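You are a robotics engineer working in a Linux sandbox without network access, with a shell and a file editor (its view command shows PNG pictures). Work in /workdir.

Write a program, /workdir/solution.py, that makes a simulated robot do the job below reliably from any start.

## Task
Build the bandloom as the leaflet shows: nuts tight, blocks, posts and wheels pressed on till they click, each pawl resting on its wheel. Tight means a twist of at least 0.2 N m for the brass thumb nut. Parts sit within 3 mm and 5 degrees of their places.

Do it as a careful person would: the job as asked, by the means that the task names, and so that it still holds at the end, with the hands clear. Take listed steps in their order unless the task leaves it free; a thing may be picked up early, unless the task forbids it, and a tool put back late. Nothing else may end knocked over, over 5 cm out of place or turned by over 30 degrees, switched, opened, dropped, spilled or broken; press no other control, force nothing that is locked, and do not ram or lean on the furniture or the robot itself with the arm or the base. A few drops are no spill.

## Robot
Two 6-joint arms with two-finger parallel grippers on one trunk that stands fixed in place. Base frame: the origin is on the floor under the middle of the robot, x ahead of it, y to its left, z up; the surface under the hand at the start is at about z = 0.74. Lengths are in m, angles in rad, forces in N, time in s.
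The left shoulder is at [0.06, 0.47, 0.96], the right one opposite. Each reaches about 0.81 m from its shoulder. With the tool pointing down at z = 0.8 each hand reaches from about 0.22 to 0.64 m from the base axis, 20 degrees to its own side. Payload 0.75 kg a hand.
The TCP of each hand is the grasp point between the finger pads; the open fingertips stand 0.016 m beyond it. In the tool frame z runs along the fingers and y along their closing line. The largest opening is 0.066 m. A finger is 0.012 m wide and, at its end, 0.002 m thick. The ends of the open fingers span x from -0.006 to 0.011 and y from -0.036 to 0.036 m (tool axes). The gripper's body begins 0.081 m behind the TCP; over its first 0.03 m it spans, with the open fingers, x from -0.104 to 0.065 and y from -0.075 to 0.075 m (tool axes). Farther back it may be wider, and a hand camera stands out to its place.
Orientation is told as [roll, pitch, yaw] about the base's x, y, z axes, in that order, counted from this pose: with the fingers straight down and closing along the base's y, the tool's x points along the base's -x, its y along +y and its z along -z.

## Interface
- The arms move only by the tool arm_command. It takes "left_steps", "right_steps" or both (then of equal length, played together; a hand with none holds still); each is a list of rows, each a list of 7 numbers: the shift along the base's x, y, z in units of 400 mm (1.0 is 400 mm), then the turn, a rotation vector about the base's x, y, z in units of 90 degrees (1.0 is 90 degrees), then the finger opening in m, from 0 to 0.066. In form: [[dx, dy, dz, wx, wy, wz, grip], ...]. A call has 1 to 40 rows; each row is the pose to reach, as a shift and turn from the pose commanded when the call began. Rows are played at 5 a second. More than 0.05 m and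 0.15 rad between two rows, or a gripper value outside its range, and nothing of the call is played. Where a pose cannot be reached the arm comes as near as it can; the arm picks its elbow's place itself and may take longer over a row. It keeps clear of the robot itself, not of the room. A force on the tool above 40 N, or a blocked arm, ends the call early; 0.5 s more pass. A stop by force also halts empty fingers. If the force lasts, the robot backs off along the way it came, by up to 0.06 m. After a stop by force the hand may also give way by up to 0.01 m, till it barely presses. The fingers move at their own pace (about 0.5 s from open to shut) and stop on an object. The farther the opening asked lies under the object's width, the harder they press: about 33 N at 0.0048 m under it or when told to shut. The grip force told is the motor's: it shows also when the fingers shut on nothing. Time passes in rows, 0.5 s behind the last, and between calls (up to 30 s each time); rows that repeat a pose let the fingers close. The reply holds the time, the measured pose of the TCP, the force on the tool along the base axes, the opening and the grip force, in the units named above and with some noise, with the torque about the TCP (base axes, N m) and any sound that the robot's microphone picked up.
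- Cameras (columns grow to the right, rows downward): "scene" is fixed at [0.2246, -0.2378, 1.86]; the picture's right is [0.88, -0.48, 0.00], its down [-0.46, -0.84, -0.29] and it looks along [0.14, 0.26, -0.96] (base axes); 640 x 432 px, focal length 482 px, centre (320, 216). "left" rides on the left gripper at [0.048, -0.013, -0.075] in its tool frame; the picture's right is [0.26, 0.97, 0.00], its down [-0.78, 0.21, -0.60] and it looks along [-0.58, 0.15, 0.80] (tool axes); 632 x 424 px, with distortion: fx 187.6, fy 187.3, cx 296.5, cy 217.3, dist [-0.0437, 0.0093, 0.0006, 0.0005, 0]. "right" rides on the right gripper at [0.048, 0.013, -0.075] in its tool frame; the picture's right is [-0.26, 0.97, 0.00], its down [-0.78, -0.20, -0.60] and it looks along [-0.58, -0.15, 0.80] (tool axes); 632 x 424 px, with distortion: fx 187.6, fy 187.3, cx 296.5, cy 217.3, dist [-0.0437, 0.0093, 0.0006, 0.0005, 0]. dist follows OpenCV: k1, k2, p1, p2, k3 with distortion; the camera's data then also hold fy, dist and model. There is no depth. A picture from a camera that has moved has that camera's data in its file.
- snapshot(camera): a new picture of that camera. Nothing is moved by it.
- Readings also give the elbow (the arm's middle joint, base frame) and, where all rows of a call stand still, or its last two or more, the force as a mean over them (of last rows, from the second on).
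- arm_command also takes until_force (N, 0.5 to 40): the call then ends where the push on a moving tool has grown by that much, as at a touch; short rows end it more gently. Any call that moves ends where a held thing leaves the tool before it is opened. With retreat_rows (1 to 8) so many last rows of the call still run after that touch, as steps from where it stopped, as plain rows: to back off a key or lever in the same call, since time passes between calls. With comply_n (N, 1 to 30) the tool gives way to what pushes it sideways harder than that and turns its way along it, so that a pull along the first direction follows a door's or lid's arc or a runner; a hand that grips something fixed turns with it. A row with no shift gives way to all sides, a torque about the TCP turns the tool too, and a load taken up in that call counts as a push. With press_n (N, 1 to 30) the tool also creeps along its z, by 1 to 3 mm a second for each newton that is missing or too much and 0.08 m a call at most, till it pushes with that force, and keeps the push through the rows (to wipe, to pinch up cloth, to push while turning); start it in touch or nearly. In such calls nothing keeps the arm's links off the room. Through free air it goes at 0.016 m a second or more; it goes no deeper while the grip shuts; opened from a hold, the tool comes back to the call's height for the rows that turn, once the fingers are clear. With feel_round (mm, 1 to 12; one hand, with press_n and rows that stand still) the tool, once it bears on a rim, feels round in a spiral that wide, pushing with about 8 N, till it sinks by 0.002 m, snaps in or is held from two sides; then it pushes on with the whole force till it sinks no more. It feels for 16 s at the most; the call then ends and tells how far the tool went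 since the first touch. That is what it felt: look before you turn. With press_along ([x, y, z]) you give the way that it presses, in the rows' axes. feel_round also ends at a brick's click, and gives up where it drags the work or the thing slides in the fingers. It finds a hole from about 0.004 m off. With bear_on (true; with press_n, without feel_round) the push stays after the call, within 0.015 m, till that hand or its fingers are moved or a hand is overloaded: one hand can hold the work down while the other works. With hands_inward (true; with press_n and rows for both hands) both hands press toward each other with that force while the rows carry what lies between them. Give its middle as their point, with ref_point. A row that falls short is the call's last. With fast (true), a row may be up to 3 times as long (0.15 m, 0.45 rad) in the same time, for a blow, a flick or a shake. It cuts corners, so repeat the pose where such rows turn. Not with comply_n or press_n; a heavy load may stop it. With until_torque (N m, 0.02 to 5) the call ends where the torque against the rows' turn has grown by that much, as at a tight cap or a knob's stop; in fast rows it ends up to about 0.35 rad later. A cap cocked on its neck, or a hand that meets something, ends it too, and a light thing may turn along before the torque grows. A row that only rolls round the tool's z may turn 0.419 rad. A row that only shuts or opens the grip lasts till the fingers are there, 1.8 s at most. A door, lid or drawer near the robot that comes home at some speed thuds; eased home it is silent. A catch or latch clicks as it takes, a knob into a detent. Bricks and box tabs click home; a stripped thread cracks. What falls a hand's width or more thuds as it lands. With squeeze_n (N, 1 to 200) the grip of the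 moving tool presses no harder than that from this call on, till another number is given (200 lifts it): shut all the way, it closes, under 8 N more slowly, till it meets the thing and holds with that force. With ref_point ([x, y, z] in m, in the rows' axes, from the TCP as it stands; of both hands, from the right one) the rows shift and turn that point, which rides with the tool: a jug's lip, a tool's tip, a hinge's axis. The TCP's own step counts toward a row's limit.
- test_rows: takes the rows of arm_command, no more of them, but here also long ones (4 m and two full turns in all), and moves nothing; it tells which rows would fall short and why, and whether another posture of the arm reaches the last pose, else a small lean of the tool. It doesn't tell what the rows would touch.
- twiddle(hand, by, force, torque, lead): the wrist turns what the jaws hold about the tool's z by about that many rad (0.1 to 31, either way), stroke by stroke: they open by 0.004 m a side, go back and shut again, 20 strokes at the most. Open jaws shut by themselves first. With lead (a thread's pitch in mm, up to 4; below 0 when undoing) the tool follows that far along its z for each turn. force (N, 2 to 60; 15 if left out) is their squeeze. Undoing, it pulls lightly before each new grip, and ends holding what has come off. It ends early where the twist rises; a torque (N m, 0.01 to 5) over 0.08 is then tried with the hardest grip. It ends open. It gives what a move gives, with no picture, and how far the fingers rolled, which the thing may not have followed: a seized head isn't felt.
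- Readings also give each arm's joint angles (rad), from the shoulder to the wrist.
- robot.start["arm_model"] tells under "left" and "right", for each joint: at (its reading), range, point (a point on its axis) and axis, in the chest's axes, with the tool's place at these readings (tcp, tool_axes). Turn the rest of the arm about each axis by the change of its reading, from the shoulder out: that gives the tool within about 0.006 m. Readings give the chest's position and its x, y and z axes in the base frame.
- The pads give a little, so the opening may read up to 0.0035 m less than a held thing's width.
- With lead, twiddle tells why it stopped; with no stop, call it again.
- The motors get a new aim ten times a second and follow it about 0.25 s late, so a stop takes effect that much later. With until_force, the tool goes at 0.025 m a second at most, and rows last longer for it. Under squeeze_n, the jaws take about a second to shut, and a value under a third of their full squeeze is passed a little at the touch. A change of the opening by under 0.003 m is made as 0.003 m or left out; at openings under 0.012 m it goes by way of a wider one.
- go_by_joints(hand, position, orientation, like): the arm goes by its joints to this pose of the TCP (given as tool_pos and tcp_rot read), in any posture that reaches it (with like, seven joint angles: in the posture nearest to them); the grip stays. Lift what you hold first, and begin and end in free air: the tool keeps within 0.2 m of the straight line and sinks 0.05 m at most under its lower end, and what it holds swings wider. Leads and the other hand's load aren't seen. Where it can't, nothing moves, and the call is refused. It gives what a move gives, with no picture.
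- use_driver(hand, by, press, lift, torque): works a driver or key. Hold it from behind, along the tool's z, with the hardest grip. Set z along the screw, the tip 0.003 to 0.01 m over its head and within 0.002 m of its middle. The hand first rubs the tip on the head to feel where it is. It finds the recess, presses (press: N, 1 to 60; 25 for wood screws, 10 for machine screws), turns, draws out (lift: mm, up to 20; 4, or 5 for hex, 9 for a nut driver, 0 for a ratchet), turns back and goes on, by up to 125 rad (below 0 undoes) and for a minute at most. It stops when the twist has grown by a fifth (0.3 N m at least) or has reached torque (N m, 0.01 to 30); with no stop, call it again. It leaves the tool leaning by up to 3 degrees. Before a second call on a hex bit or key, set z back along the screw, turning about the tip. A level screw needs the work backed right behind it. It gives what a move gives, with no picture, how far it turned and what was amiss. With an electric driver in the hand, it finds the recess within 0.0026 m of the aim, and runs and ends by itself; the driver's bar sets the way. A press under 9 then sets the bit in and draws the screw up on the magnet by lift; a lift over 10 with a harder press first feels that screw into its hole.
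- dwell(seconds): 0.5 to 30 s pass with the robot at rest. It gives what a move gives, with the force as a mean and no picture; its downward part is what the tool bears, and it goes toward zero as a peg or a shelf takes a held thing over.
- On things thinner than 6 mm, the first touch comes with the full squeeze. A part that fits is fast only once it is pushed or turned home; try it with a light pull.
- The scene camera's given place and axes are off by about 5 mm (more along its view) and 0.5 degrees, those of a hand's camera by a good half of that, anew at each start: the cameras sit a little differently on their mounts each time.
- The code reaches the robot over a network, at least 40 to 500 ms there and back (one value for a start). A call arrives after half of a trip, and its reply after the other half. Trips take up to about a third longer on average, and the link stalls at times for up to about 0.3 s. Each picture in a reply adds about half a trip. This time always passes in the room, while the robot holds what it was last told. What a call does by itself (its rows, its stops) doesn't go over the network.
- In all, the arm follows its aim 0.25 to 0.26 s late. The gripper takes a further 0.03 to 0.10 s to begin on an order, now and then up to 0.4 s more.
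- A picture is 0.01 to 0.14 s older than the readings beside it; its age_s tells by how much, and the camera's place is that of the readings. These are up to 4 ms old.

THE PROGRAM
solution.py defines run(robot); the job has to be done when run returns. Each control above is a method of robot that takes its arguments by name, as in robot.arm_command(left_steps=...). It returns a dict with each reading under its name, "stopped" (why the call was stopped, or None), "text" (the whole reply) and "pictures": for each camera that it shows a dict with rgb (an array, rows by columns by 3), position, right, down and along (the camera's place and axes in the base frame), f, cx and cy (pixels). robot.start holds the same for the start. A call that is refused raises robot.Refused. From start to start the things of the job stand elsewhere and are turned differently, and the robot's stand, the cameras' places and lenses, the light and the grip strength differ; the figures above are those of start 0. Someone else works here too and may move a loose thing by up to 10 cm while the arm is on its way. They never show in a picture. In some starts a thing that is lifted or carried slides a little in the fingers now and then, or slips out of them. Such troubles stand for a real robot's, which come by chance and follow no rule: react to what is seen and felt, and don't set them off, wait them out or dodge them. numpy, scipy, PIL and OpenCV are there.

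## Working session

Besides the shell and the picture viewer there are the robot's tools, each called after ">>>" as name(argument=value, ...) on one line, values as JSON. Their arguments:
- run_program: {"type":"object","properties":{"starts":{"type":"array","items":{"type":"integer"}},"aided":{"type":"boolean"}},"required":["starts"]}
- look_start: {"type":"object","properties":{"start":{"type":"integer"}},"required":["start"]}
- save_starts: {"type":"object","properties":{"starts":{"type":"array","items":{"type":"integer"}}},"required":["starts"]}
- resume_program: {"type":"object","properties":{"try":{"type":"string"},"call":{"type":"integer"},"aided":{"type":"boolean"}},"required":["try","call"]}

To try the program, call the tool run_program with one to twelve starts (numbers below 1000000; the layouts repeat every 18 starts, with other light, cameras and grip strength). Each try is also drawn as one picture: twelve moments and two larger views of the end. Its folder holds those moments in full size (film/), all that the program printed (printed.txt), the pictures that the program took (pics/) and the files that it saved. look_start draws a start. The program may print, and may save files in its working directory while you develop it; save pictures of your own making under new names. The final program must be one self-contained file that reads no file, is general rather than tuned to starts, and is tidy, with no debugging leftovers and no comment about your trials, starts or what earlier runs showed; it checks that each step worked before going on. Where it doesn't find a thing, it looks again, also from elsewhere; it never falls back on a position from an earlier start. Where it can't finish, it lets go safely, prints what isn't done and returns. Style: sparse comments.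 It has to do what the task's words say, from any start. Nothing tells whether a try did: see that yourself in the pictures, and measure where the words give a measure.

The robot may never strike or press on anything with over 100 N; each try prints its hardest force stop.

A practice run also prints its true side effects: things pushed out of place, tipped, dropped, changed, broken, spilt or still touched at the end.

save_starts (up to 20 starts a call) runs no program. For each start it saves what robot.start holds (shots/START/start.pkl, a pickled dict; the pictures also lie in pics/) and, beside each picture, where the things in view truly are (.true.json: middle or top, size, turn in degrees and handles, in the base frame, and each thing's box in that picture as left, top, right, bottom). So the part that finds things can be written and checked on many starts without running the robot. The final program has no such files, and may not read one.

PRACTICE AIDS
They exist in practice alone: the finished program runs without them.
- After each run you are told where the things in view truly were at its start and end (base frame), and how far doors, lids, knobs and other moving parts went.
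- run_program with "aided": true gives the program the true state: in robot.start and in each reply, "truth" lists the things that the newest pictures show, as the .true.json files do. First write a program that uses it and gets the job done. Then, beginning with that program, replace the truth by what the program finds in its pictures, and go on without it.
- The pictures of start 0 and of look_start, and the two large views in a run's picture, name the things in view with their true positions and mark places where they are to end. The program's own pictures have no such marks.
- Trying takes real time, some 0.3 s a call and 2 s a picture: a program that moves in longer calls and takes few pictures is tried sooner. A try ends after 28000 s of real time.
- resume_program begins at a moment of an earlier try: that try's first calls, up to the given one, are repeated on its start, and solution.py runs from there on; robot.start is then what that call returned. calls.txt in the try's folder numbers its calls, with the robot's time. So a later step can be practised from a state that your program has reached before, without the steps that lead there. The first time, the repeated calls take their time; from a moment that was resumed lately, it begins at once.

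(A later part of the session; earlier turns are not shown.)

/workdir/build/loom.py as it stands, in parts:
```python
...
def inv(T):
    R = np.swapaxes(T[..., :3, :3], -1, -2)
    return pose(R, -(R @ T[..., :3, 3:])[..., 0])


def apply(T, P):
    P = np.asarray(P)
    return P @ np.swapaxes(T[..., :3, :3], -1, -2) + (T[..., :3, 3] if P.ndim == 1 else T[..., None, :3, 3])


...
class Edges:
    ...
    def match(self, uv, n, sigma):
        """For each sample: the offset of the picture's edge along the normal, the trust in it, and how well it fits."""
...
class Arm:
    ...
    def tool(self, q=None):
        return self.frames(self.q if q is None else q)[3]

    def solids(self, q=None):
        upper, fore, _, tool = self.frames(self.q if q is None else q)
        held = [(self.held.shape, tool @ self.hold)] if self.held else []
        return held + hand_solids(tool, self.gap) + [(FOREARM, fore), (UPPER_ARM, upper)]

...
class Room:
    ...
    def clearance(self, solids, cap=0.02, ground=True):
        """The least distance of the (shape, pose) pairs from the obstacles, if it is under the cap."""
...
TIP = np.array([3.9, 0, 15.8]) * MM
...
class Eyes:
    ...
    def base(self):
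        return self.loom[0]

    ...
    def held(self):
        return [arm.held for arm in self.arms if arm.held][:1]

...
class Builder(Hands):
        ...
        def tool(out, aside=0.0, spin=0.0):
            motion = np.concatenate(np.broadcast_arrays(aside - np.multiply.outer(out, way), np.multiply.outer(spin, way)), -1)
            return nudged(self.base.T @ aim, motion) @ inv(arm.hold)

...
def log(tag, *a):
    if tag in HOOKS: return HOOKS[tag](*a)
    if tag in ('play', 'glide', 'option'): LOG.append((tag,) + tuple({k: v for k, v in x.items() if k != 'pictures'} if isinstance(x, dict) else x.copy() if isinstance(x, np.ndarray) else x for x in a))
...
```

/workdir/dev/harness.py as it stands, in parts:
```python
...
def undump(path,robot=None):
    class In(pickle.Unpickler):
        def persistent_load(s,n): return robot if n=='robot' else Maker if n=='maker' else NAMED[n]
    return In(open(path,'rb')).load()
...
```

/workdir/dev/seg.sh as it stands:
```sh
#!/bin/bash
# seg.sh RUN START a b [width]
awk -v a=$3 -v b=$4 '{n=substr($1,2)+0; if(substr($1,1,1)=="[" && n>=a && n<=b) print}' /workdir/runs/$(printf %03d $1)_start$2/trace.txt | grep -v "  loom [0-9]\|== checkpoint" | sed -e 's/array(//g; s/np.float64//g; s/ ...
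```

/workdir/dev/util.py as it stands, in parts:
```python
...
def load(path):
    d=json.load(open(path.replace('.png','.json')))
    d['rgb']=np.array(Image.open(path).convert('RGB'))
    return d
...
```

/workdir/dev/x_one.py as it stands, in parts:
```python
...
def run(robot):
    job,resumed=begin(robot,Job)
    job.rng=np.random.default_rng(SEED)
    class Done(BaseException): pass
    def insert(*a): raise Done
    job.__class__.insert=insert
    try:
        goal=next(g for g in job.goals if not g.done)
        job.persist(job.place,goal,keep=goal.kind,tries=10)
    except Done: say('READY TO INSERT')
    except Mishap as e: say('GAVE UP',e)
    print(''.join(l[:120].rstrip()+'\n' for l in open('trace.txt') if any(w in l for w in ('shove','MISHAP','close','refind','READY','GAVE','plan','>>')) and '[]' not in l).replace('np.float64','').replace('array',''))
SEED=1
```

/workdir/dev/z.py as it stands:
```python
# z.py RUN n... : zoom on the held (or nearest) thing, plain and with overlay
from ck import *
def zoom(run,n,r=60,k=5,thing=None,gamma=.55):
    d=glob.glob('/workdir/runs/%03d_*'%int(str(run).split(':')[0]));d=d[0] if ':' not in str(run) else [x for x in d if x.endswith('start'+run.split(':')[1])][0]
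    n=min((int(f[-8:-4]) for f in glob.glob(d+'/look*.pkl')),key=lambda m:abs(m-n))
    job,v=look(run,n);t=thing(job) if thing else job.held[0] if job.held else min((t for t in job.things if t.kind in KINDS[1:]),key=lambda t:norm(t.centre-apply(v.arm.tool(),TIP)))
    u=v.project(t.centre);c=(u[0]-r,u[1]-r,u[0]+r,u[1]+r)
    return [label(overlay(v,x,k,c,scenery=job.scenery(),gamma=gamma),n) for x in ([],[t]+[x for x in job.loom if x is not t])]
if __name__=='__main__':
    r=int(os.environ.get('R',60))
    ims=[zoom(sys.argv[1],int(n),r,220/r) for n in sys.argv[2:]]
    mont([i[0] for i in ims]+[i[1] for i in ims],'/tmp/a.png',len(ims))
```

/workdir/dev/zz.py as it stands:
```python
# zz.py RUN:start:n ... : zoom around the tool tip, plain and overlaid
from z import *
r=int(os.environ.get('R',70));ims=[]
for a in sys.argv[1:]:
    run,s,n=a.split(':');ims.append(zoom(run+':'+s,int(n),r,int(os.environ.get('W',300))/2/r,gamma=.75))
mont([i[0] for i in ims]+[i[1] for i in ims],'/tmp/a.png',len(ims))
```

View /tmp/a.png

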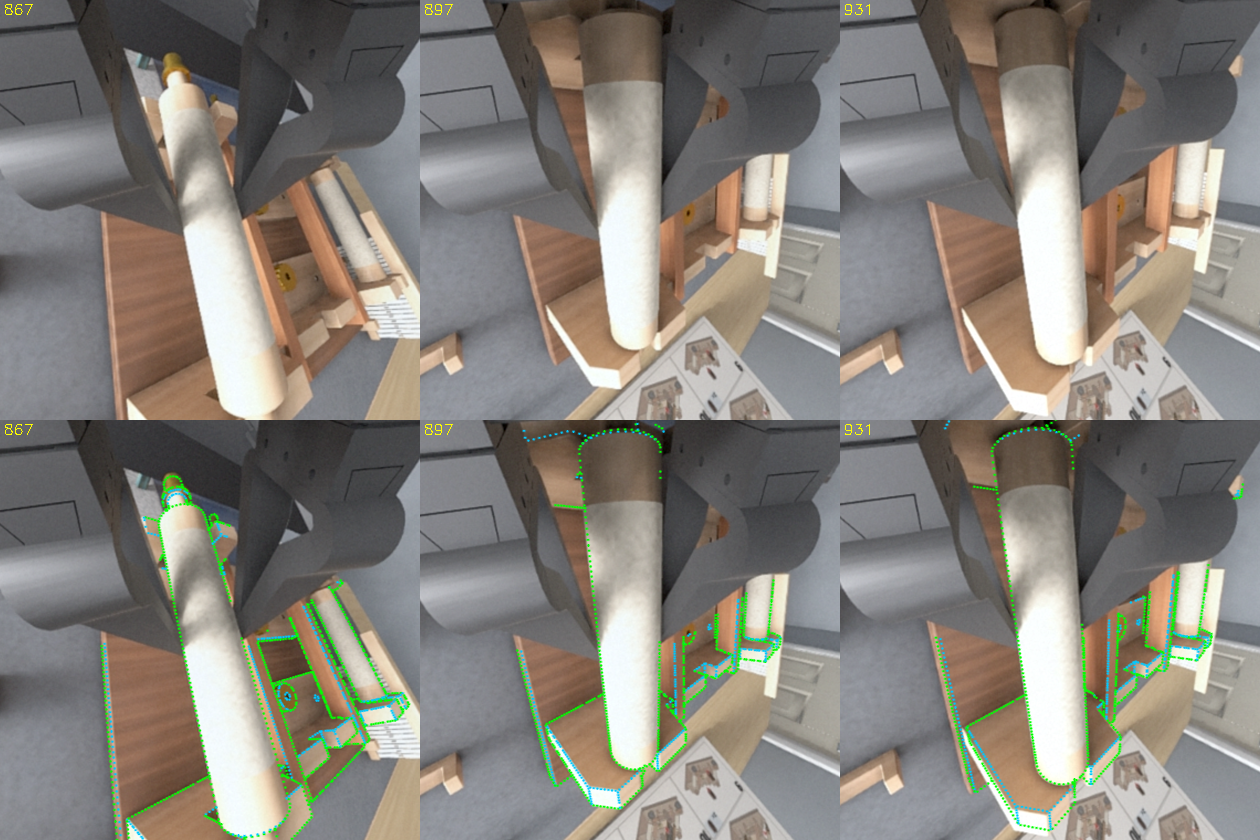

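```bash
cd /workdir/dev; cat > t_j.py <<'E'
from dry import *
mm=loom.mm
run,s=sys.argv[1].split(':')
for n in sys.argv[2:]:
    job,v=loom.undump('/workdir/runs/%03d_start%s/look%04d.pkl'%(int(run),s,int(n)));arm=next(a for a in job.arms if a.held)
    room=job.room(arm=arm);B=inv(job.base.T)
    P=apply(B@arm.held.T,np.array([[0,0,-.082],[0,0,.082]]))
    print(n,'clear',[round(float(room.clearance([x],0.05))*1e3,1) for x in arm.solids()[:-1]],'tool z',(B@arm.tool())[:3,2].round(2),'tip',mm(apply(B@arm.tool(),TIP)),'ends',mm(P),'gap',mm(arm.gap))
E
python t_j.py 55:93 862 867 876 881 885 893 897 901 909 914 918 927 931; sed -n '930,942p' ../runs/055_start93/calls.txt; ls ../runs/055_start93/pics | grep -E "^(93[0-9]|94[0-9])_.*png" | tr '\n' ' '; python - <<'E'
import pickle,numpy as np
np.set_printoptions(precision=3,suppress=True,linewidth=200)
L=pickle.load(open('/workdir/runs/055_start93/log.pkl','rb'))
t={int(l.split()[0]):float(l.split()[1]) for l in open('/workdir/runs/055_start93/calls.txt') if l[0].isdigit()}
for l in L:
    if l[0]=='play' and t[930]<=l[-1]['clock']<=t[941]+.1:
        r=l[-1];s=l[1];print(r['clock'],s,np.array(r[s+'_tool_pos']),r[s+'_contact_force'],r[s+'_ft_torque'],r[s+'_finger_gap'])
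E
```

```text
862 clear [5.5, 50.0, 50.0, 50.0, 50.0] tool z [-0.48  0.24 -0.84] tip 114.8 -24.2 89.0 ends 116.0 58.1 95.6 117.5 -105.9 95.9 gap 26.7
867 clear [-0.1, 48.9, 45.9, 44.0, 50.0] tool z [-0.49  0.24 -0.84] tip 116.6 -24.3 76.9 ends 117.3 56.7 79.8 120.0 -107.1 87.9 gap 27.0
876 clear [-1.1, 42.7, 45.8, 37.3, 50.0] tool z [-0.49  0.29 -0.82] tip 114.5 -20.0 67.8 ends 115.0 60.9 71.6 118.4 -103.0 77.5 gap 26.7
881 clear [-4.6, 38.6, 38.2, 38.2, 50.0] tool z [-0.48  0.33 -0.81] tip 117.8 -19.1 60.8 ends 115.1 59.8 55.4 125.6 -101.8 81.4 gap 26.7
885 clear [-5.0, 29.2, 25.0, 25.4, 50.0] tool z [-0.46  0.49 -0.74] tip 118.8 -18.1 61.5 ends 115.1 58.9 55.7 127.7 -102.2 83.5 gap 26.7
893 clear [-4.3, 17.0, 7.3, 11.8, 50.0] tool z [-0.4   0.65 -0.65] tip 117.2 -15.1 58.2 ends 115.1 59.5 53.1 125.8 -101.6 81.8 gap 26.7
897 clear [-3.0, 5.9, 3.3, 4.7, 50.0] tool z [-0.35  0.78 -0.51] tip 115.6 -12.8 61.5 ends 116.0 59.8 62.9 120.8 -103.4 77.9 gap 26.4
901 clear [-0.4, 6.8, 2.5, 4.7, 50.0] tool z [-0.35  0.83 -0.43] tip 115.0 -12.8 72.1 ends 116.2 60.4 79.7 120.6 -103.5 81.9 gap 26.4
909 clear [-0.5, -1.6, 2.5, 1.2, 44.1] tool z [-0.32  0.85 -0.42] tip 112.5 -13.5 63.2 ends 116.1 59.5 75.3 115.7 -104.4 69.1 gap 26.4
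914 clear [-0.2, -5.4, 2.7, 1.1, 49.7] tool z [-0.32  0.84 -0.44] tip 111.8 -12.7 55.3 ends 115.7 60.9 67.8 115.9 -103.1 63.2 gap 26.1
918 clear [-2.4, -3.9, 2.7, 0.9, 50.0] tool z [-0.35  0.82 -0.45] tip 111.2 -13.6 55.5 ends 115.6 60.4 69.7 115.6 -103.4 62.3 gap 26.1
927 clear [-1.7, -4.5, 3.0, 1.4, 49.7] tool z [-0.35  0.81 -0.48] tip 112.5 -13.0 49.7 ends 115.6 61.2 64.4 118.5 -102.6 57.9 gap 25.5
931 clear [-5.3, -4.0, 2.5, 1.0, 49.6] tool z [-0.37  0.78 -0.5 ] tip 113.3 -14.3 46.6 ends 116.5 62.1 61.4 121.9 -101.8 58.9 gap 25.5
930 2220.8 s snapshot
931 2221.2 s snapshot
932 2224.5 s arm_command
933 2226.9 s arm_command
934 2228.4 s arm_command
935 2236.6 s arm_command
936 2236.9 s snapshot
937 2241.1 s arm_command
938 2243.1 s arm_command
939 2244.6 s arm_command
940 2252.2 s arm_command
941 2254.6 s arm_command
942 2258.2 s arm_command
932_right.png 933_left.png 936_right.png 937_left.png 945_right.png 946_left.png 949_right.png 2224.5 right [0.433 0.089 0.813] [-1.5, -5.6, 8.9] [0.31, 1.03, 1.93] 0.0252
2226.9 right [0.43  0.083 0.835] [0.2, 5.2, -2.8] [0.05, 0.09, 0.03] 0.0252
2228.4 right [0.43  0.083 0.835] [0.5, 2.9, -2.7] [0.08, -0.01, -0.01] 0.0252
2236.6 left [0.174 0.227 0.998] [0.1, 0.2, -0.3] [0.06, 0.05, 0.0] 0.0654
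2241.1 right [ 0.388 -0.052  0.84 ] [-9.6, -13.4, 4.3] [0.11, 0.05, 0.89] 0.0396
2243.1 right [ 0.381 -0.046  0.844] [-2.2, 0.2, -7.3] [-0.02, 0.0, 0.8] 0.0363
2244.6 right [ 0.381 -0.046  0.844] [-2.9, -0.7, -6.6] [0.01, -0.02, 0.84] 0.0363
2252.2 right [ 0.451 -0.05   0.918] [0.6, -0.2, 2.1] [-0.08, -0.02, 0.09] 0.0
2254.6 right [ 0.454 -0.075  0.94 ] [0.6, -1.2, -1.2] [0.04, -0.01, 0.03] 0.0
```

```bash
cd /workdir; grep "MISHAP\|checkpoint.*placed\|>>\|refind\|search\|aside\|shove\|plan \|site\|slid" runs/055_start79/trace.txt | sed -e 's/array(//g; s/np.float64//g; s/  */ /g' | cut -c1-130 | awk '{n=substr($1,2)+0; if(n<150 || n>690) print}' | head -130; grep -n "def overlap" -A12 src/*.py
```

```text
[73] refind bobbin 0.02 [([ 0.4041, -0.2791, 0.7534]), (0.69), (0.07)), ([ 0.4037, -0.279 , 0.7536]), (0.71), 1.0)]
[73] site 2.725049536229936 70 34 8 -70 0 0 stretch 7.241830559244332 0.5450495362299358 ['wheel']
[73] aside [0.4687 0.7291 0. ] 1000 1000 1000 1000 1000 1000 1000 1000 1000 1000 1000 1000 [1.02 1.02 1.02 1.02 1.02 1.02 1.02 1.0
[73] plan wheel 0.1 ['L31']
[82] plan wheel 0.0 ['L30']
[88] == checkpoint 87 site cpu 60
[90] site 2.016888661741475 70 34 8 -70 0 0 stretch 7.187057505590714 0.5368886617414753 []
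[102] == checkpoint 100 site cpu 62
[104] site 1.3351836569828555 -70 -76 8 0 0 0 stretch 0.6351836569828556 0.6351836569828556 ['nut']
[104] aside [0.5273 0.5486 0. ] 35 35 35 35 35 35 35 35 35 35 35 35 [0.93 0.93 0.93 0.93 0.93 0.93 0.93 0.93 0.93 0.93 0.93 0.93]
[104] plan nut 0.2 ['L25']
[114] plan nut 0.2 ['L26']
[120] == checkpoint 119 site cpu 68
[122] site 0.6380455754938489 -70 -76 8 0 0 0 stretch 0.6380455754938489 0.6380455754938489 []
[123] plan plain side 0.0 ['L13']
[132] plan plain side 0.0 ['L14']
[692] plan beam 2.4 ['R28', 'L28']
[701] plan beam 2.3 ['R27', 'L28']
[712] plan beam 0.0 ['L27']
[733] == checkpoint 731 placed beam cpu 113
[736] plan beam 0.5 ['R28']
[748] plan beam 0.2 ['R27']
[770] == checkpoint 768 placed beam cpu 117
[774] plan block 3.3 ['R12', 'L13']
[786] plan block 2.7 ['R11', 'L13']
[798] plan block 0.2 ['L13']
[821] >> arm_command heard: snap
[824] == checkpoint 824 placed block cpu 121
[828] plan block 3.7 ['R14', 'L13']
[838] plan block 2.9 ['R13', 'L13']
[840] MISHAP no way for the left arm
[842] plan block 3.4 ['R13', 'L13']
[854] plan block 0.5 ['L13']
[924] MISHAP the block does not go in
[925] aside [0.5416 0.4585 0. ] 46 44 46 50 45 43 43 44 49 46 45 46 [0.95 0.95 0.95 0.95 0.95 0.96 0.97 0.95 0.95 0.95 0.95 0.95]
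[925] plan block 4.6 ['L13', 'R14', 'L27']
[939] plan block 2.7 ['R13', 'L27']
[951] MISHAP the fingers missed the block
[954] plan block 4.8 ['R13', 'L27']
[966] MISHAP the fingers missed the block
[969] plan block 5.1 ['R13', 'L27']
[981] MISHAP the fingers missed the block
[982] aside [ 0.4918 -0.1561 0. ] 43 43 40 41 41 41 38 38 38 44 45 42 [1.08 1.07 1.11 1.09 1.1 1.1 1.13 1.12 1.13 1.07 1.06 1.09]
[982] plan block 5.7 ['R13', 'L27', 'R14']
[996] plan block 2.4 ['L29', 'R14']
[1005] MISHAP the fingers missed the block
[1008] plan block 3.1 ['L29']
[1098] MISHAP the block is not in its place
[1110] refind block 0.02 []
[1134] refind block 0.11 [([0.5224, 0.1029, 0.8271]), (0.59), 1.0)]
[1134] plan block 12.0 []
[1134] aside [0.5416 0.4585 0. ] 1000 47 47 48 49 1000 1000 48 49 48 49 1000 [0.9 0.9 0.9 0.9 0.9 0.9 0.9 0.9 0.9 0.9 0.9 0.9]
[1134] plan block 12.0 []
[1134] MISHAP no way to move the block
[1135] plan block 12.0 []
[1135] aside [0.5416 0.4585 0. ] 1000 47 47 48 49 1000 1000 48 49 48 49 1000 [0.9 0.9 0.9 0.9 0.9 0.9 0.9 0.9 0.9 0.9 0.9 0.9]
[1135] plan block 12.0 []
[1135] MISHAP no way to move the block
[1136] plan block 12.0 []
[1136] aside [0.4065 0.4446 0. ] 45 45 45 44 44 44 44 44 44 45 45 45 [0.87 0.87 0.87 0.87 0.87 0.88 0.88 0.87 0.87 0.87 0.87 0.87]
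[1136] plan wheel 1.1 ['L31']
[1146] plan wheel 0.2 ['L30']
[1152] MISHAP no way to move the block
[1154] plan block 12.0 []
[1154] aside [0.4817 0.474 0. ] 48 1000 47 43 43 46 1000 49 45 47 49 45 [0.89 0.89 0.89 0.91 0.91 0.89 0.89 0.89 0.9 0.89 0.89 0.9
[1154] plan block 0.9 ['L32']
[1166] plan block 5.2 ['L33', 'R27', 'L32']
[1177] plan block 2.8 ['R27', 'L32']
[1190] plan block 0.0 ['L32']
[1197] MISHAP no way to move the block
[1199] plan block 12.0 []
[1199] aside [ 0.5356 -0.3215 0. ] 1000 1000 1000 1000 1000 1000 1000 1000 1000 1000 1000 1000 [0.81 0.81 0.82 0.81 0.82 0.81 0.81
[1199] plan block 0.7 ['R12']
[1209] plan block 0.0 ['R11']
[1216] MISHAP no way to move the block
[1218] plan block 12.0 []
[1218] aside [0.5566 0.4584 0. ] 50 49 48 50 49 49 1000 49 49 1000 49 48 [0.9 0.9 0.9 0.9 0.9 0.9 0.9 0.9 0.9 0.9 0.9 0.9]
[1218] plan block 12.0 []
[1218] aside [0.4817 0.474 0. ] 48 1000 48 44 44 47 1000 49 46 48 1000 46 [0.76 0.76 0.76 0.77 0.76 0.76 0.76 0.76 0.76 0.76 0.76 
[1218] plan block 0.2 ['L32']
[1228] plan block 0.1 ['L32']
[1234] MISHAP no way to move the block
[1236] plan block 12.0 []
[1236] aside [ 0.3406 -0.32 0. ] 42 39 37 41 40 37 40 42 38 35 36 39 [0.88 0.9 0.93 0.88 0.89 0.93 0.9 0.87 0.91 0.95 0.95 0.91]
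[1236] plan block 0.4 ['R12']
[1246] plan block 0.0 ['R11']
[1252] MISHAP no way to move the block
[1254] plan block 12.0 []
[1254] aside [0.4817 0.474 0. ] 48 1000 48 44 44 47 1000 49 46 48 1000 46 [0.76 0.76 0.76 0.76 0.76 0.76 0.76 0.76 0.76 0.76 0.76 
[1254] plan block 0.8 ['L32']
[1266] plan block 0.3 ['L32']
[1272] MISHAP no way to move the block
[1274] plan block 12.0 []
[1274] aside [0.5566 0.4584 0. ] 46 45 48 50 48 45 47 45 48 1000 47 44 [0.9 0.9 0.9 0.9 0.9 0.9 0.9 0.9 0.9 0.9 0.9 0.91]
[1274] plan block 12.0 []
[1274] aside [ 0.5357 -0.3065 0. ] 28 36 37 28 28 28 28 36 37 28 28 28 [1.02 0.94 0.92 1.03 1.04 1.02 1.02 0.94 0.93 1.03 1.04 1.0
[1274] plan bobbin 0.2 ['R32']
[1285] plan bobbin 0.0 ['R28']
[1291] MISHAP no way to move the block
[1293] plan block 12.0 []
[1293] aside [ 0.3856 -0.3203 0. ] 1000 1000 1000 1000 1000 1000 1000 1000 1000 1000 1000 1000 [0.82 0.82 0.99 1.02 0.93 0.81 0.83
[1293] plan block 0.6 ['R27']
[1297] MISHAP the block is not where it was
[1310] refind block 0.02 []
[1324] refind block 0.11 [([ 0.4224, -0.3401, 0.7452]), (0.66), (-0.01))]
[1324] plan block 12.0 []
[1324] aside [0.4817 0.474 0. ] 47 1000 49 44 44 46 1000 49 45 48 1000 46 [0.76 0.76 0.76 0.77 0.76 0.76 0.76 0.76 0.76 0.76 0.76 
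[1324] plan block 0.9 ['L32']
[1334] plan block 0.1 ['L32']
[1340] MISHAP no way to move the block
[1342] plan block 12.0 []
[1342] aside [0.5566 0.4584 0. ] 46 47 48 50 47 46 46 47 49 1000 45 46 [0.9 0.9 0.9 0.9 0.9 0.9 0.9 0.9 0.9 0.9 0.9 0.9]
[1342] plan block 12.0 []
[1342] aside [ 0.3556 -0.3201 0. ] 1000 1000 1000 1000 1000 1000 1000 1000 1000 1000 1000 1000 [0.8 0.81 0.8 0.8 0.81 0.81 0.8 0.8
[1342] plan block 0.6 ['R32']
[1353] plan block 0.0 ['R32']
[1359] MISHAP no way to move the block
[1361] plan block 12.0 []
[1361] aside [0.5566 0.4584 0. ] 46 47 48 50 47 46 46 47 49 1000 45 46 [0.9 0.9 0.9 0.9 0.9 0.9 0.9 0.9 0.9 0.9 0.9 0.9]
[1361] plan block 12.0 []
[1361] MISHAP no way to move the block
src/f_find.py:20:def overlap(a, b):
src/f_find.py-21-    """How deep two things reach into one another."""
src/f_find.py-22-    def depth(one, other):
src/f_find.py-23-        P = np.r_[one.shape.skin(0.004), [h.mean(0) for h in one.shape.hulls]]
src/f_find.py-24-        return -other.shape.distance(apply(inv(other.T) @ one.T, P)).min()
src/f_find.py-25-
src/f_find.py-26-    apart = norm(apply(a.T, a.shape.middle) - apply(b.T, b.shape.middle)) - a.shape.radius - b.shape.radius
src/f_find.py-27-    if apart > 0:
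src/f_find.py-28-        return -apart
src/f_find.py-29-    a, b = sorted((a, b), key=lambda t: t.shape.radius)
src/f_find.py-30-    return max(depth(a, b), depth(b, a)) if b.kind is CRADLE else depth(a, b)
src/f_find.py-31-
src/f_find.py-32-
```

View /workdir/runs/055_start79/film.png

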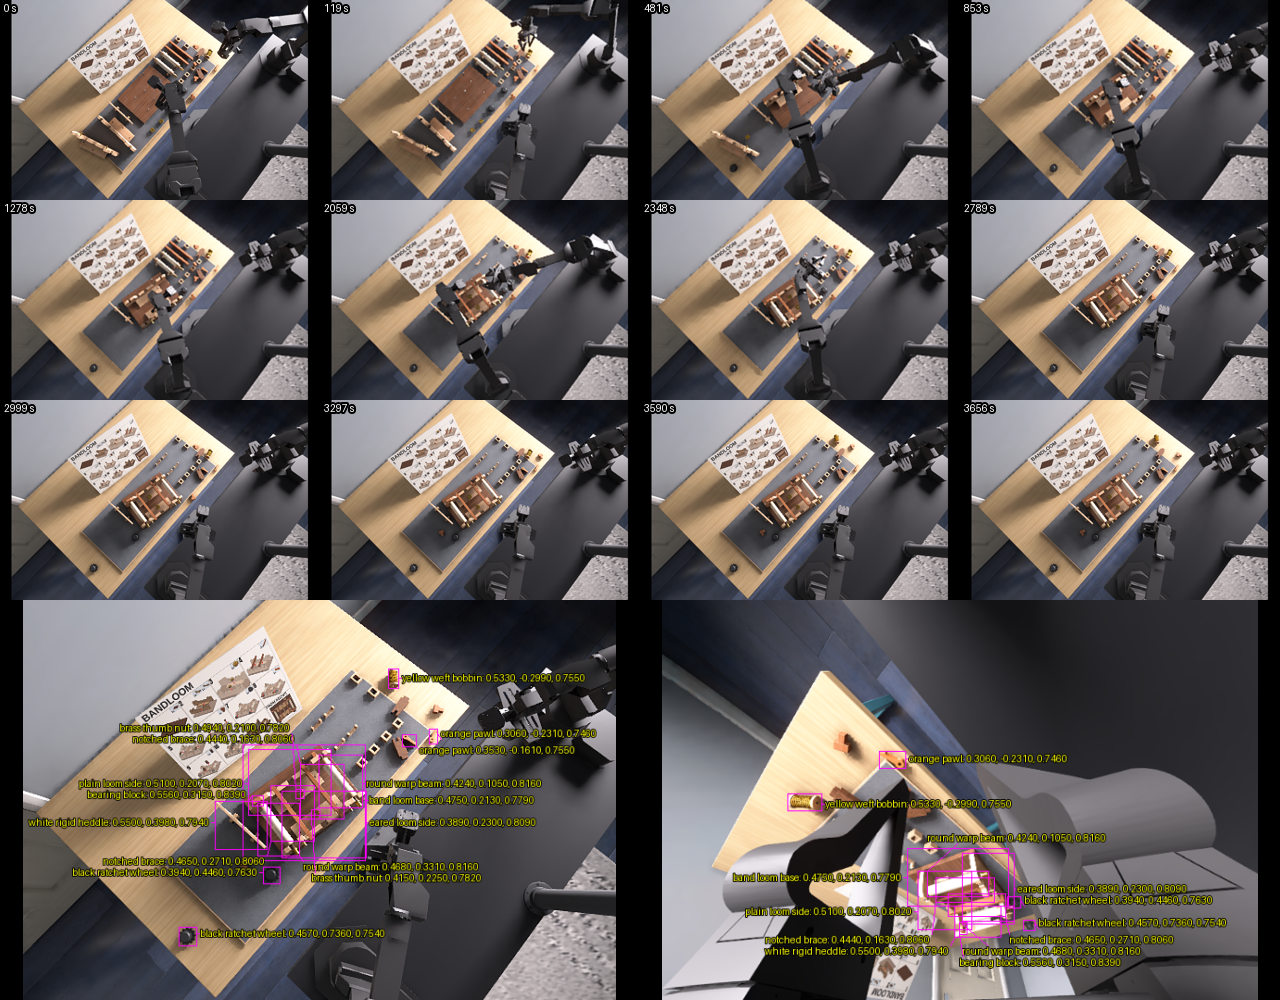

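```bash
cd /workdir; dev/seg.sh 55 79 854 925 100 | grep -v orient | head -64; echo; dev/seg.sh 55 79 1008 1134 100 | grep -v "orient\|hold" | tail -42; cd dev; python t_j.py 55:79 $(ls ../runs/055_start79/look0{8[5-9],9[0-2]}*.pkl | sed 's/.*look0*//; s/.pkl//' | sed -n '1~3p') | cut -c1-110
```

```text
[854] hold 0.5 0.5 1.7 -22.5 7.8 -21.0 fit 0.63
[854] plan block 0.5 ['L13']
[856] hold 0.1 0.2 0.5 -6.3 -21.4 -6.4 fit 0.55
[856] watch 604 29.5 ('-99 -66 109', 'lean 1.03')
[861] hold -0.4 -0.1 0.9 13.5 52.2 -10.6 fit 0.50 0.58 0.39
[865] hover -0.2 -0.7 20.5 -4.9 -0.2 -0.3
[866] tap 0.2 1.4 12.8 3.9 -1.0 0.2 [ 7.2 -4. 0.7]
[867] tap 0.4 2.1 11.4 11.3 -8.0 -1.0 [-3.3 1.6 2.4]
[870] hold -0.7 0.1 0.8 6.5 0.7 -8.0 fit 0.53 0.60 0.40
[870] spiral 1.1 -1.4 11.2 1.5 -8.4 5.9 [ 7.6 -4.8 1.9]
[871] tap 1.5 0.7 10.8 11.9 -10.6 -2.0 [ 1.6 -1.4 3.9]
[874] hold -0.4 0.3 0.8 -3.1 -24.9 5.2 fit 0.52 0.61 0.35
[874] spiral 1.7 -2.1 10.4 14.9 -31.6 -7.9 [ 7.4 -5.3 2.4]
[875] tap 2.0 -0.7 10.5 7.4 -13.6 -4.6 [-4.3 3.3 2.2]
[878] hold 0.1 -0.2 -0.4 11.4 39.0 -2.3 fit 0.52 0.61 0.37
[882] hover -0.2 -0.6 13.4 1.7 0.6 -3.1
[883] tap 1.6 -0.7 10.2 3.9 -8.2 -5.4 [ 2.6 -1.2 3.1]
[886] hold -0.2 0.2 0.5 -10.7 2.7 -0.8 fit 0.54 0.61 0.40
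[886] spiral 1.6 -2.0 10.2 15.9 -4.3 0.8 [ 1.7 -1.7 2.6]
[887] tap 1.9 -0.4 9.4 6.4 -10.9 -0.1 [ 4.8 -4.6 5.8]
[890] hold 0.1 -0.0 -0.1 -7.0 -9.5 -4.9 fit 0.52 0.58 0.41
[890] spiral 1.4 -1.8 10.3 10.8 -22.0 1.6 [-5.3 1.9 5.3]
[891] tap 1.7 0.1 9.8 7.0 -8.6 -2.8 [ 5.3 -3.8 5.4]
[894] hold 0.3 -0.1 -0.6 12.5 -30.0 2.8 fit 0.53 0.59 0.42
[898] hover -3.0 3.0 17.0 10.3 -4.2 2.7
[899] tap -1.8 1.7 17.0 8.3 -6.3 6.1 [-6.8 4.4 1.2]
[902] hold 0.2 -0.2 -0.4 16.9 22.5 4.8 fit 0.55 0.61 0.42
[902] spiral 1.2 -4.1 11.4 -17.9 19.7 -13.0 [-8.1 4.1 0.9]
[903] tap 1.5 -2.1 10.6 6.2 -6.9 -5.3 [-0.7 1.2 5. ]
[906] hold -0.6 0.3 1.3 -5.7 21.3 6.0 fit 0.53 0.62 0.36
[906] spiral 2.1 -1.6 10.1 18.6 10.9 -5.7 [ 7.6 -4.2 2.1]
[907] tap 2.5 0.7 9.6 13.7 -12.3 -2.6 [ 4.9 -3.8 6.4]
[910] hold 0.1 0.1 -0.8 2.1 -6.5 5.3 fit 0.52 0.59 0.39
[914] hover 3.3 -2.5 11.7 -1.8 -3.8 -2.2
[915] tap 4.0 -2.0 10.1 4.0 -10.1 -5.3 [ 0. -2.7 5. ]
[918] hold -0.4 0.1 1.0 -12.1 -17.3 -4.1 fit 0.54 0.62 0.38
[918] spiral 4.3 -3.7 9.8 18.4 -21.3 -0.9 [ 5.9 -6.3 2.6]
[919] tap 4.6 -2.2 9.4 5.2 -12.7 -8.5 [ 3.9 -5.3 8.9]
[922] hold -0.1 -0.4 -0.2 2.2 -32.7 -21.2 fit 0.53 0.58 0.41
[922] spiral 4.0 -4.2 9.9 -4.8 -43.5 8.6 [ 7.6 -7.5 2.9]
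[923] tap 4.7 -2.5 9.5 4.7 -10.0 -11.9 [ 1.5 -3.6 6.8]
[924] MISHAP the block does not go in
[925] aside [0.5416 0.4585 0. ] 46 44 46 50 45 43 43 44 49 46 45 46 [0.95 0.95 0.95 0.95 0.95 0.96 0
[925] plan block 4.6 ['L13', 'R14', 'L27']

[1031] press 25 -0.8 0.1 -2.8 [-1.7 3.1 20.9]
[1032] press 29 -0.9 -0.0 -3.1 [-2.1 2.3 23.9]
[1033] press 33 -1.0 -0.1 -4.1 [ 0.2 1.5 24. ]
[1034] press 34 -0.9 -0.1 -4.7 [-0.3 1.4 24.1]
[1035] press 38 -1.2 -0.5 -7.5 [-1.6 2.5 25.5]
[1039] press 8 1.6 0.7 0.2 [ 1.1 -1.5 10.2]
[1040] press 12 1.5 0.5 0.2 [ 5.2 -5.6 12.3]
[1041] press 16 1.3 0.4 0.2 [ 2.5 -1.9 14.5]
[1042] press 20 1.0 0.3 0.1 [ 4.7 -5.1 16.1]
[1043] press 24 1.0 0.4 -0.1 [ 3.6 -3.6 20. ]
[1044] press 28 0.9 0.3 -0.0 [ 2.1 -4.2 23.2]
[1045] press 32 0.7 0.2 -0.1 [ 4. -5.3 24.3]
[1046] press 36 0.3 0.0 -0.7 [ 4.6 -4.1 26. ]
[1051] sight 2 0.55
[1051] placed -1.8 -1.0 0.7 1.0 -35.5 22.1 block
[1051] approach left 0.11 [-0. -0.27 -0. ] 109 61 70
[1063] pinch 13.7 32.2 0.2 0.8 2.6 2.5 -2.5 0.5
[1066] approach left 0.11 [-0.3 0. 0. ] 115 61 95
[1077] press 8 0.1 -1.7 -0.6 [-3.1 2.5 12.3]
[1078] press 12 0.3 -1.4 -0.7 [-2.6 1.9 16.4]
[1079] press 16 0.4 -2.3 -1.1 [-7.2 5.8 19.5]
[1080] press 20 0.5 -1.9 -1.1 [-8.2 6.5 20.5]
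[1081] press 24 0.6 -0.7 -1.0 [-4.3 4.4 23.7]
[1082] press 28 0.7 -1.0 -1.2 [-5. 3.7 27.8]
[1083] press 32 0.6 -0.1 -1.3 [-1.2 -0.8 30.8]
[1084] press 36 0.8 -0.7 -1.4 [-1.1 0. 32.4]
[1085] press 40 0.8 -0.5 -1.4 [-0.5 -0.2 34.7]
[1088] sight 1 0.50
[1088] placed 2.4 -4.4 -1.7 -13.7 23.8 30.3 block
[1098] sight 4 0.36
[1098] placed 1.0 -3.6 -2.8 -34.4 23.1 -1.7 block
[1098] MISHAP the block is not in its place
[1099] loom fit 0.73 0.73 0.0 2.8 0.0 -0.0 0.1 4.1
[1099] lost block [0.5129 0.0795 0.8377]
[1110] near 0.64 0.39 10 23 -10 -120 -117 -19
[1110] refind block 0.02 []
[1134] near 0.59 0.47 10 23 -11 -101 -112 -17
[1134] refind block 0.11 [([0.5224, 0.1029, 0.8271]), (0.59), 1.0)]
[1134] plan block 12.0 []
[1134] aside [0.5416 0.4585 0. ] 1000 47 47 48 49 1000 1000 48 49 48 49 1000 [0.9 0.9 0.9 0.9 0.9 0.
[1134] plan block 12.0 []
[1134] MISHAP no way to move the block
854 clear [50.0, 38.9, 50.0, 50.0, 50.0] tool z [ 0.64  0.44 -0.63] tip 272.5 44.9 148.5 ends 340.4 89.3 112.4
870 clear [0.3, 35.9, 15.4, 15.2, 50.0] tool z [ 0.3  -0.01 -0.95] tip 113.6 59.2 94.6 ends 116.8 59.9 4.0 115
886 clear [-0.8, 33.8, 14.9, 15.1, 50.0] tool z [ 0.32  0.   -0.95] tip 113.3 58.3 94.3 ends 116.9 60.5 3.0 11
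902 clear [-0.9, 32.9, 15.4, 16.9, 50.0] tool z [ 0.28 -0.01 -0.96] tip 114.1 56.3 94.8 ends 114.4 55.2 4.2 11
918 clear [-0.8, 33.1, 14.8, 15.4, 50.0] tool z [ 0.31  0.01 -0.95] tip 113.3 57.3 94.2 ends 118.7 59.9 2.6 11
```

```bash
cd /workdir/dev; dev=1; ../dev/seg.sh 55 79 828 854 100 | grep -v "orient"; ../dev/seg.sh 55 79 1008 1031 100 | grep -v "orient"; R=60 W=256 python zz.py 55:79:838 55:79:854 55:79:861 55:79:870 55:79:1020
```

```text
[828] loom fit 0.73 0.73 -0.6 1.3 0.0 -0.0 -0.0 1.9
[828] plan block 3.7 ['R14', 'L13']
[830] seen -1.0 -0.3 -0.1 -19.6 31.9 4.8 fit 0.47
[832] seen 0.9 -0.8 -0.3 -31.9 -24.5 -4.7 fit 0.45
[836] close right block miss 0.0 -0.7 -0.5 2.6 2.3 -0.5 gap 12.9 13.6 32.4
[838] hold -4.1 -1.0 1.6 30.5 -195.5 34.5 fit 0.53
[838] plan block 2.9 ['R13', 'L13']
[840] hold -1.1 -0.0 -2.1 12.5 -534.3 4.8 fit 0.66
[840] MISHAP no way for the left arm
[842] loom fit 0.73 0.73 0.8 1.7 0.0 0.0 -0.0 0.9
[842] plan block 3.4 ['R13', 'L13']
[844] hold 0.7 -0.1 -0.4 13.6 -27.2 -6.3 fit 0.65
[846] across fit 0.65
[850] close left block miss 0.3 -0.7 -0.0 2.8 0.6 1.3 gap 12.9 13.4 32.6
[854] hold 0.5 0.5 1.7 -22.5 7.8 -21.0 fit 0.63
[854] plan block 0.5 ['L13']
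[1008] loom fit 0.74 0.73 0.0 -0.1 0.0 0.0 0.1 -1.0
[1008] plan block 3.1 ['L29']
[1010] hold 0.2 0.0 -1.0 -14.3 8.1 4.7 fit 0.57
[1010] watch 374 25.0 ('87 -142 63', 'lean 0.83')
[1015] hold -0.5 0.9 1.4 -29.2 -13.5 -51.6 fit 0.52 0.50 0.48
[1019] hover -1.9 2.4 20.4 5.5 -0.2 2.8
[1020] tap 2.3 -2.2 9.2 -6.2 3.0 -5.7 [-1.3 0.9 -1.7]
[1021] tap -1.6 0.1 0.6 -6.7 0.7 -2.0 [-1.8 1.9 -0.6]
[1023] hold -0.5 0.1 0.2 -35.2 -2.6 1.4 fit 0.54 0.51 0.51
[1023] in -2.4 -1.3 1.1 -12.3 -21.0 -28.4
[1024] tap 1.7 1.4 1.4 -1.3 1.5 -1.7 [ 2.8 -5.3 -1. ]
[1025] tap 0.5 -0.1 3.5 -0.3 0.1 -4.7 [ 0.4 -1.6 1.2]
[1026] press 8 -0.5 -0.3 -2.5 [ 0.6 -1.7 10.4]
[1027] press 9 -0.5 -0.1 -2.4 [-1.3 0.7 11.4]
[1028] press 13 -0.4 0.1 -2.5 [-1.5 0.7 12.6]
[1029] press 17 -0.6 0.1 -2.5 [-0.4 0.1 15.1]
[1030] press 21 -0.6 0.2 -2.5 [ 0.9 0.4 17.3]
[1031] press 25 -0.8 0.1 -2.8 [-1.7 3.1 20.9]
```

View /tmp/a.png

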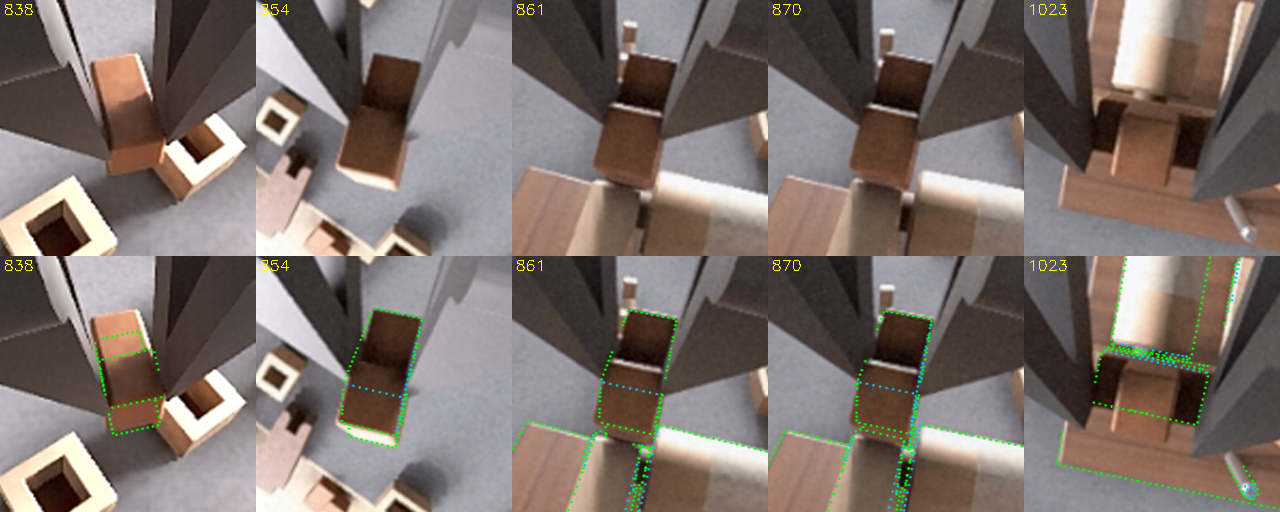

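```bash
cd /workdir/dev; cat > t_seen.py <<'E'
import glob,re,collections,numpy as np
D=collections.defaultdict(list);low=[]
for f in sorted(glob.glob('/workdir/runs/0[45][05-7]_start*/trace.txt')):
    run=f.split('/')[3]
    if int(run[:3])<45 or run=='055_start93': continue
    kind=None;fits=[]
    for l in open(f):
        m=re.match(r'\[(\d+)\] plan (\D+) \d',l)
        if m: kind=m[2];fits=[]
        m=re.match(r'\[(\d+)\]   seen .* fit (\S+)',l)
        if m: fits.append(float(m[2]));n=m[1]
        if fits and ('  close ' in l or 'MISHAP' in l):
            D[kind].append(max(fits))
            if min(fits)<.53: low.append((kind,'%d:%s:%s'%(int(run[:3]),run[9:],n),fits,'ok' if 'close' in l else 'X'))
            fits=[]
for k,v in D.items(): print(k,len(v),np.percentile(v,[2,5,10,25,50]).round(2))
for k in D: print(k,' '.join('%s%s%s'%(b,'(%s)'%','.join('%d'%(100*x) for x in c),'' if d=='ok' else d) for a,b,c,d in low if a==k))
E
python t_seen.py; R=50 W=256 python zz.py 55:79:830 55:79:832 55:78:1303 55:85:1285 55:87:1293
```

```text
nut 169 [0.56 0.58 0.6  0.63 0.66]
block 276 [0.44 0.5  0.53 0.6  0.65]
plain side 53 [0.68 0.7  0.71 0.73 0.76]
eared side 53 [0.6  0.65 0.67 0.71 0.73]
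brace 110 [0.62 0.65 0.66 0.69 0.73]
beam 106 [0.67 0.67 0.69 0.71 0.74]
wheel 134 [0.53 0.54 0.56 0.62 0.65]
pawl 115 [0.33 0.42 0.59 0.64 0.72]
post 117 [0.33 0.35 0.39 0.58 0.63]
bobbin 46 [0.49 0.53 0.55 0.61 0.66]
heddle 54 [0.58 0.6  0.61 0.63 0.67]
nut 45:46:443(52,60) 46:48:409(50,48) 47:60:378(67,10)X 47:63:222(60,3)X 47:64:286(52,2)X 47:64:303(46,49) 47:72:323(64,2)X 55:78:378(69,15)X
block 45:41:817(49,48) 45:46:1176(50,49) 45:46:1347(49,53) 46:48:947(65,13)X 46:50:1042(48,61) 46:50:1088(52,53) 46:51:848(52,45) 46:51:907(49,50) 46:51:1049(54,46) 46:51:1087(48,48) 46:51:1156(42,36) 46:51:1235(37,33) 46:51:1279(13)X 46:51:1309(25)X 46:52:839(35)X 46:53:966(50,47) 46:54:811(71,9)X 46:55:847(50,49) 47:61:1031(52,56) 47:62:709(51,56) 47:64:1287(51,50) 47:64:1310(47,45) 47:64:1356(56,50) 47:64:1403(50,53) 47:64:1427(46,52) 47:64:1621(43,45) 47:64:1669(56,39) 47:64:1690(48,43) 47:64:1713(53,43) 47:64:1738(51,52) 47:71:821(36)X 47:71:838(51,54) 47:75:1111(51,52) 50:65:816(54,51) 50:74:866(55,52) 50:81:833(48,53) 50:82:772(49,51) 50:82:944(53,44) 50:86:935(55,52) 55:104:815(50,50) 55:79:832(47,45) 55:79:1158(56,51) 55:79:1297(57,0)X
plain side 
eared side 50:67:152(25)X
brace 50:81:579(66,4)X 55:90:640(73,9)X
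beam 
wheel 45:40:1004(53,52) 46:51:112(53,50) 47:60:95(47,47) 50:76:1207(51,54) 50:89:1197(48,52)
pawl 45:43:1230(48,59) 45:46:1615(51,53) 46:50:1408(30)X 46:50:1444(59,52) 46:57:1229(28)X 47:68:1381(51,54) 50:76:1362(52,54) 50:77:1294(60,47) 50:77:1583(50,37) 50:77:1893(42,36) 50:77:1916(40,41) 50:77:1939(32,40) 50:77:2126(40,35) 50:77:2307(26,28)
post 45:41:1300(34)X 45:41:1316(54,49) 45:42:1240(40)X 45:46:1663(28)X 45:46:1705(52,52) 46:49:1387(61,51) 46:49:1438(31)X 47:59:1297(36)X 47:60:1201(34)X 47:68:1490(48,50) 47:69:1404(45,40)X 47:72:1377(36)X 47:72:1416(51,56) 47:75:1373(37)X 50:67:1322(46,49) 50:82:1343(35)X 50:82:1359(56,52) 50:86:1430(35)X 55:104:1333(33)X 55:78:1303(37)X 55:85:1285(40)X 55:87:1293(41)X 55:90:1368(41)X 55:95:1325(36)X 55:95:1342(57,14)X
bobbin 45:45:1278(45,54) 46:49:1507(49,53) 46:55:1317(38)X 46:55:1346(46,56) 47:61:1480(50,50) 47:68:1540(50,53) 50:67:1372(56,51) 50:81:1316(52,57) 55:104:1404(52,57)
heddle 45:43:1429(63,51) 45:44:1413(62,49)X 45:46:1871(52,43)X 47:61:1530(64,51) 50:66:1500(62,47)X 50:66:1516(60,51) 50:81:1363(65,50)X 55:85:1402(68,50) 55:87:1408(64,51) 55:88:1564(71,46)X
```

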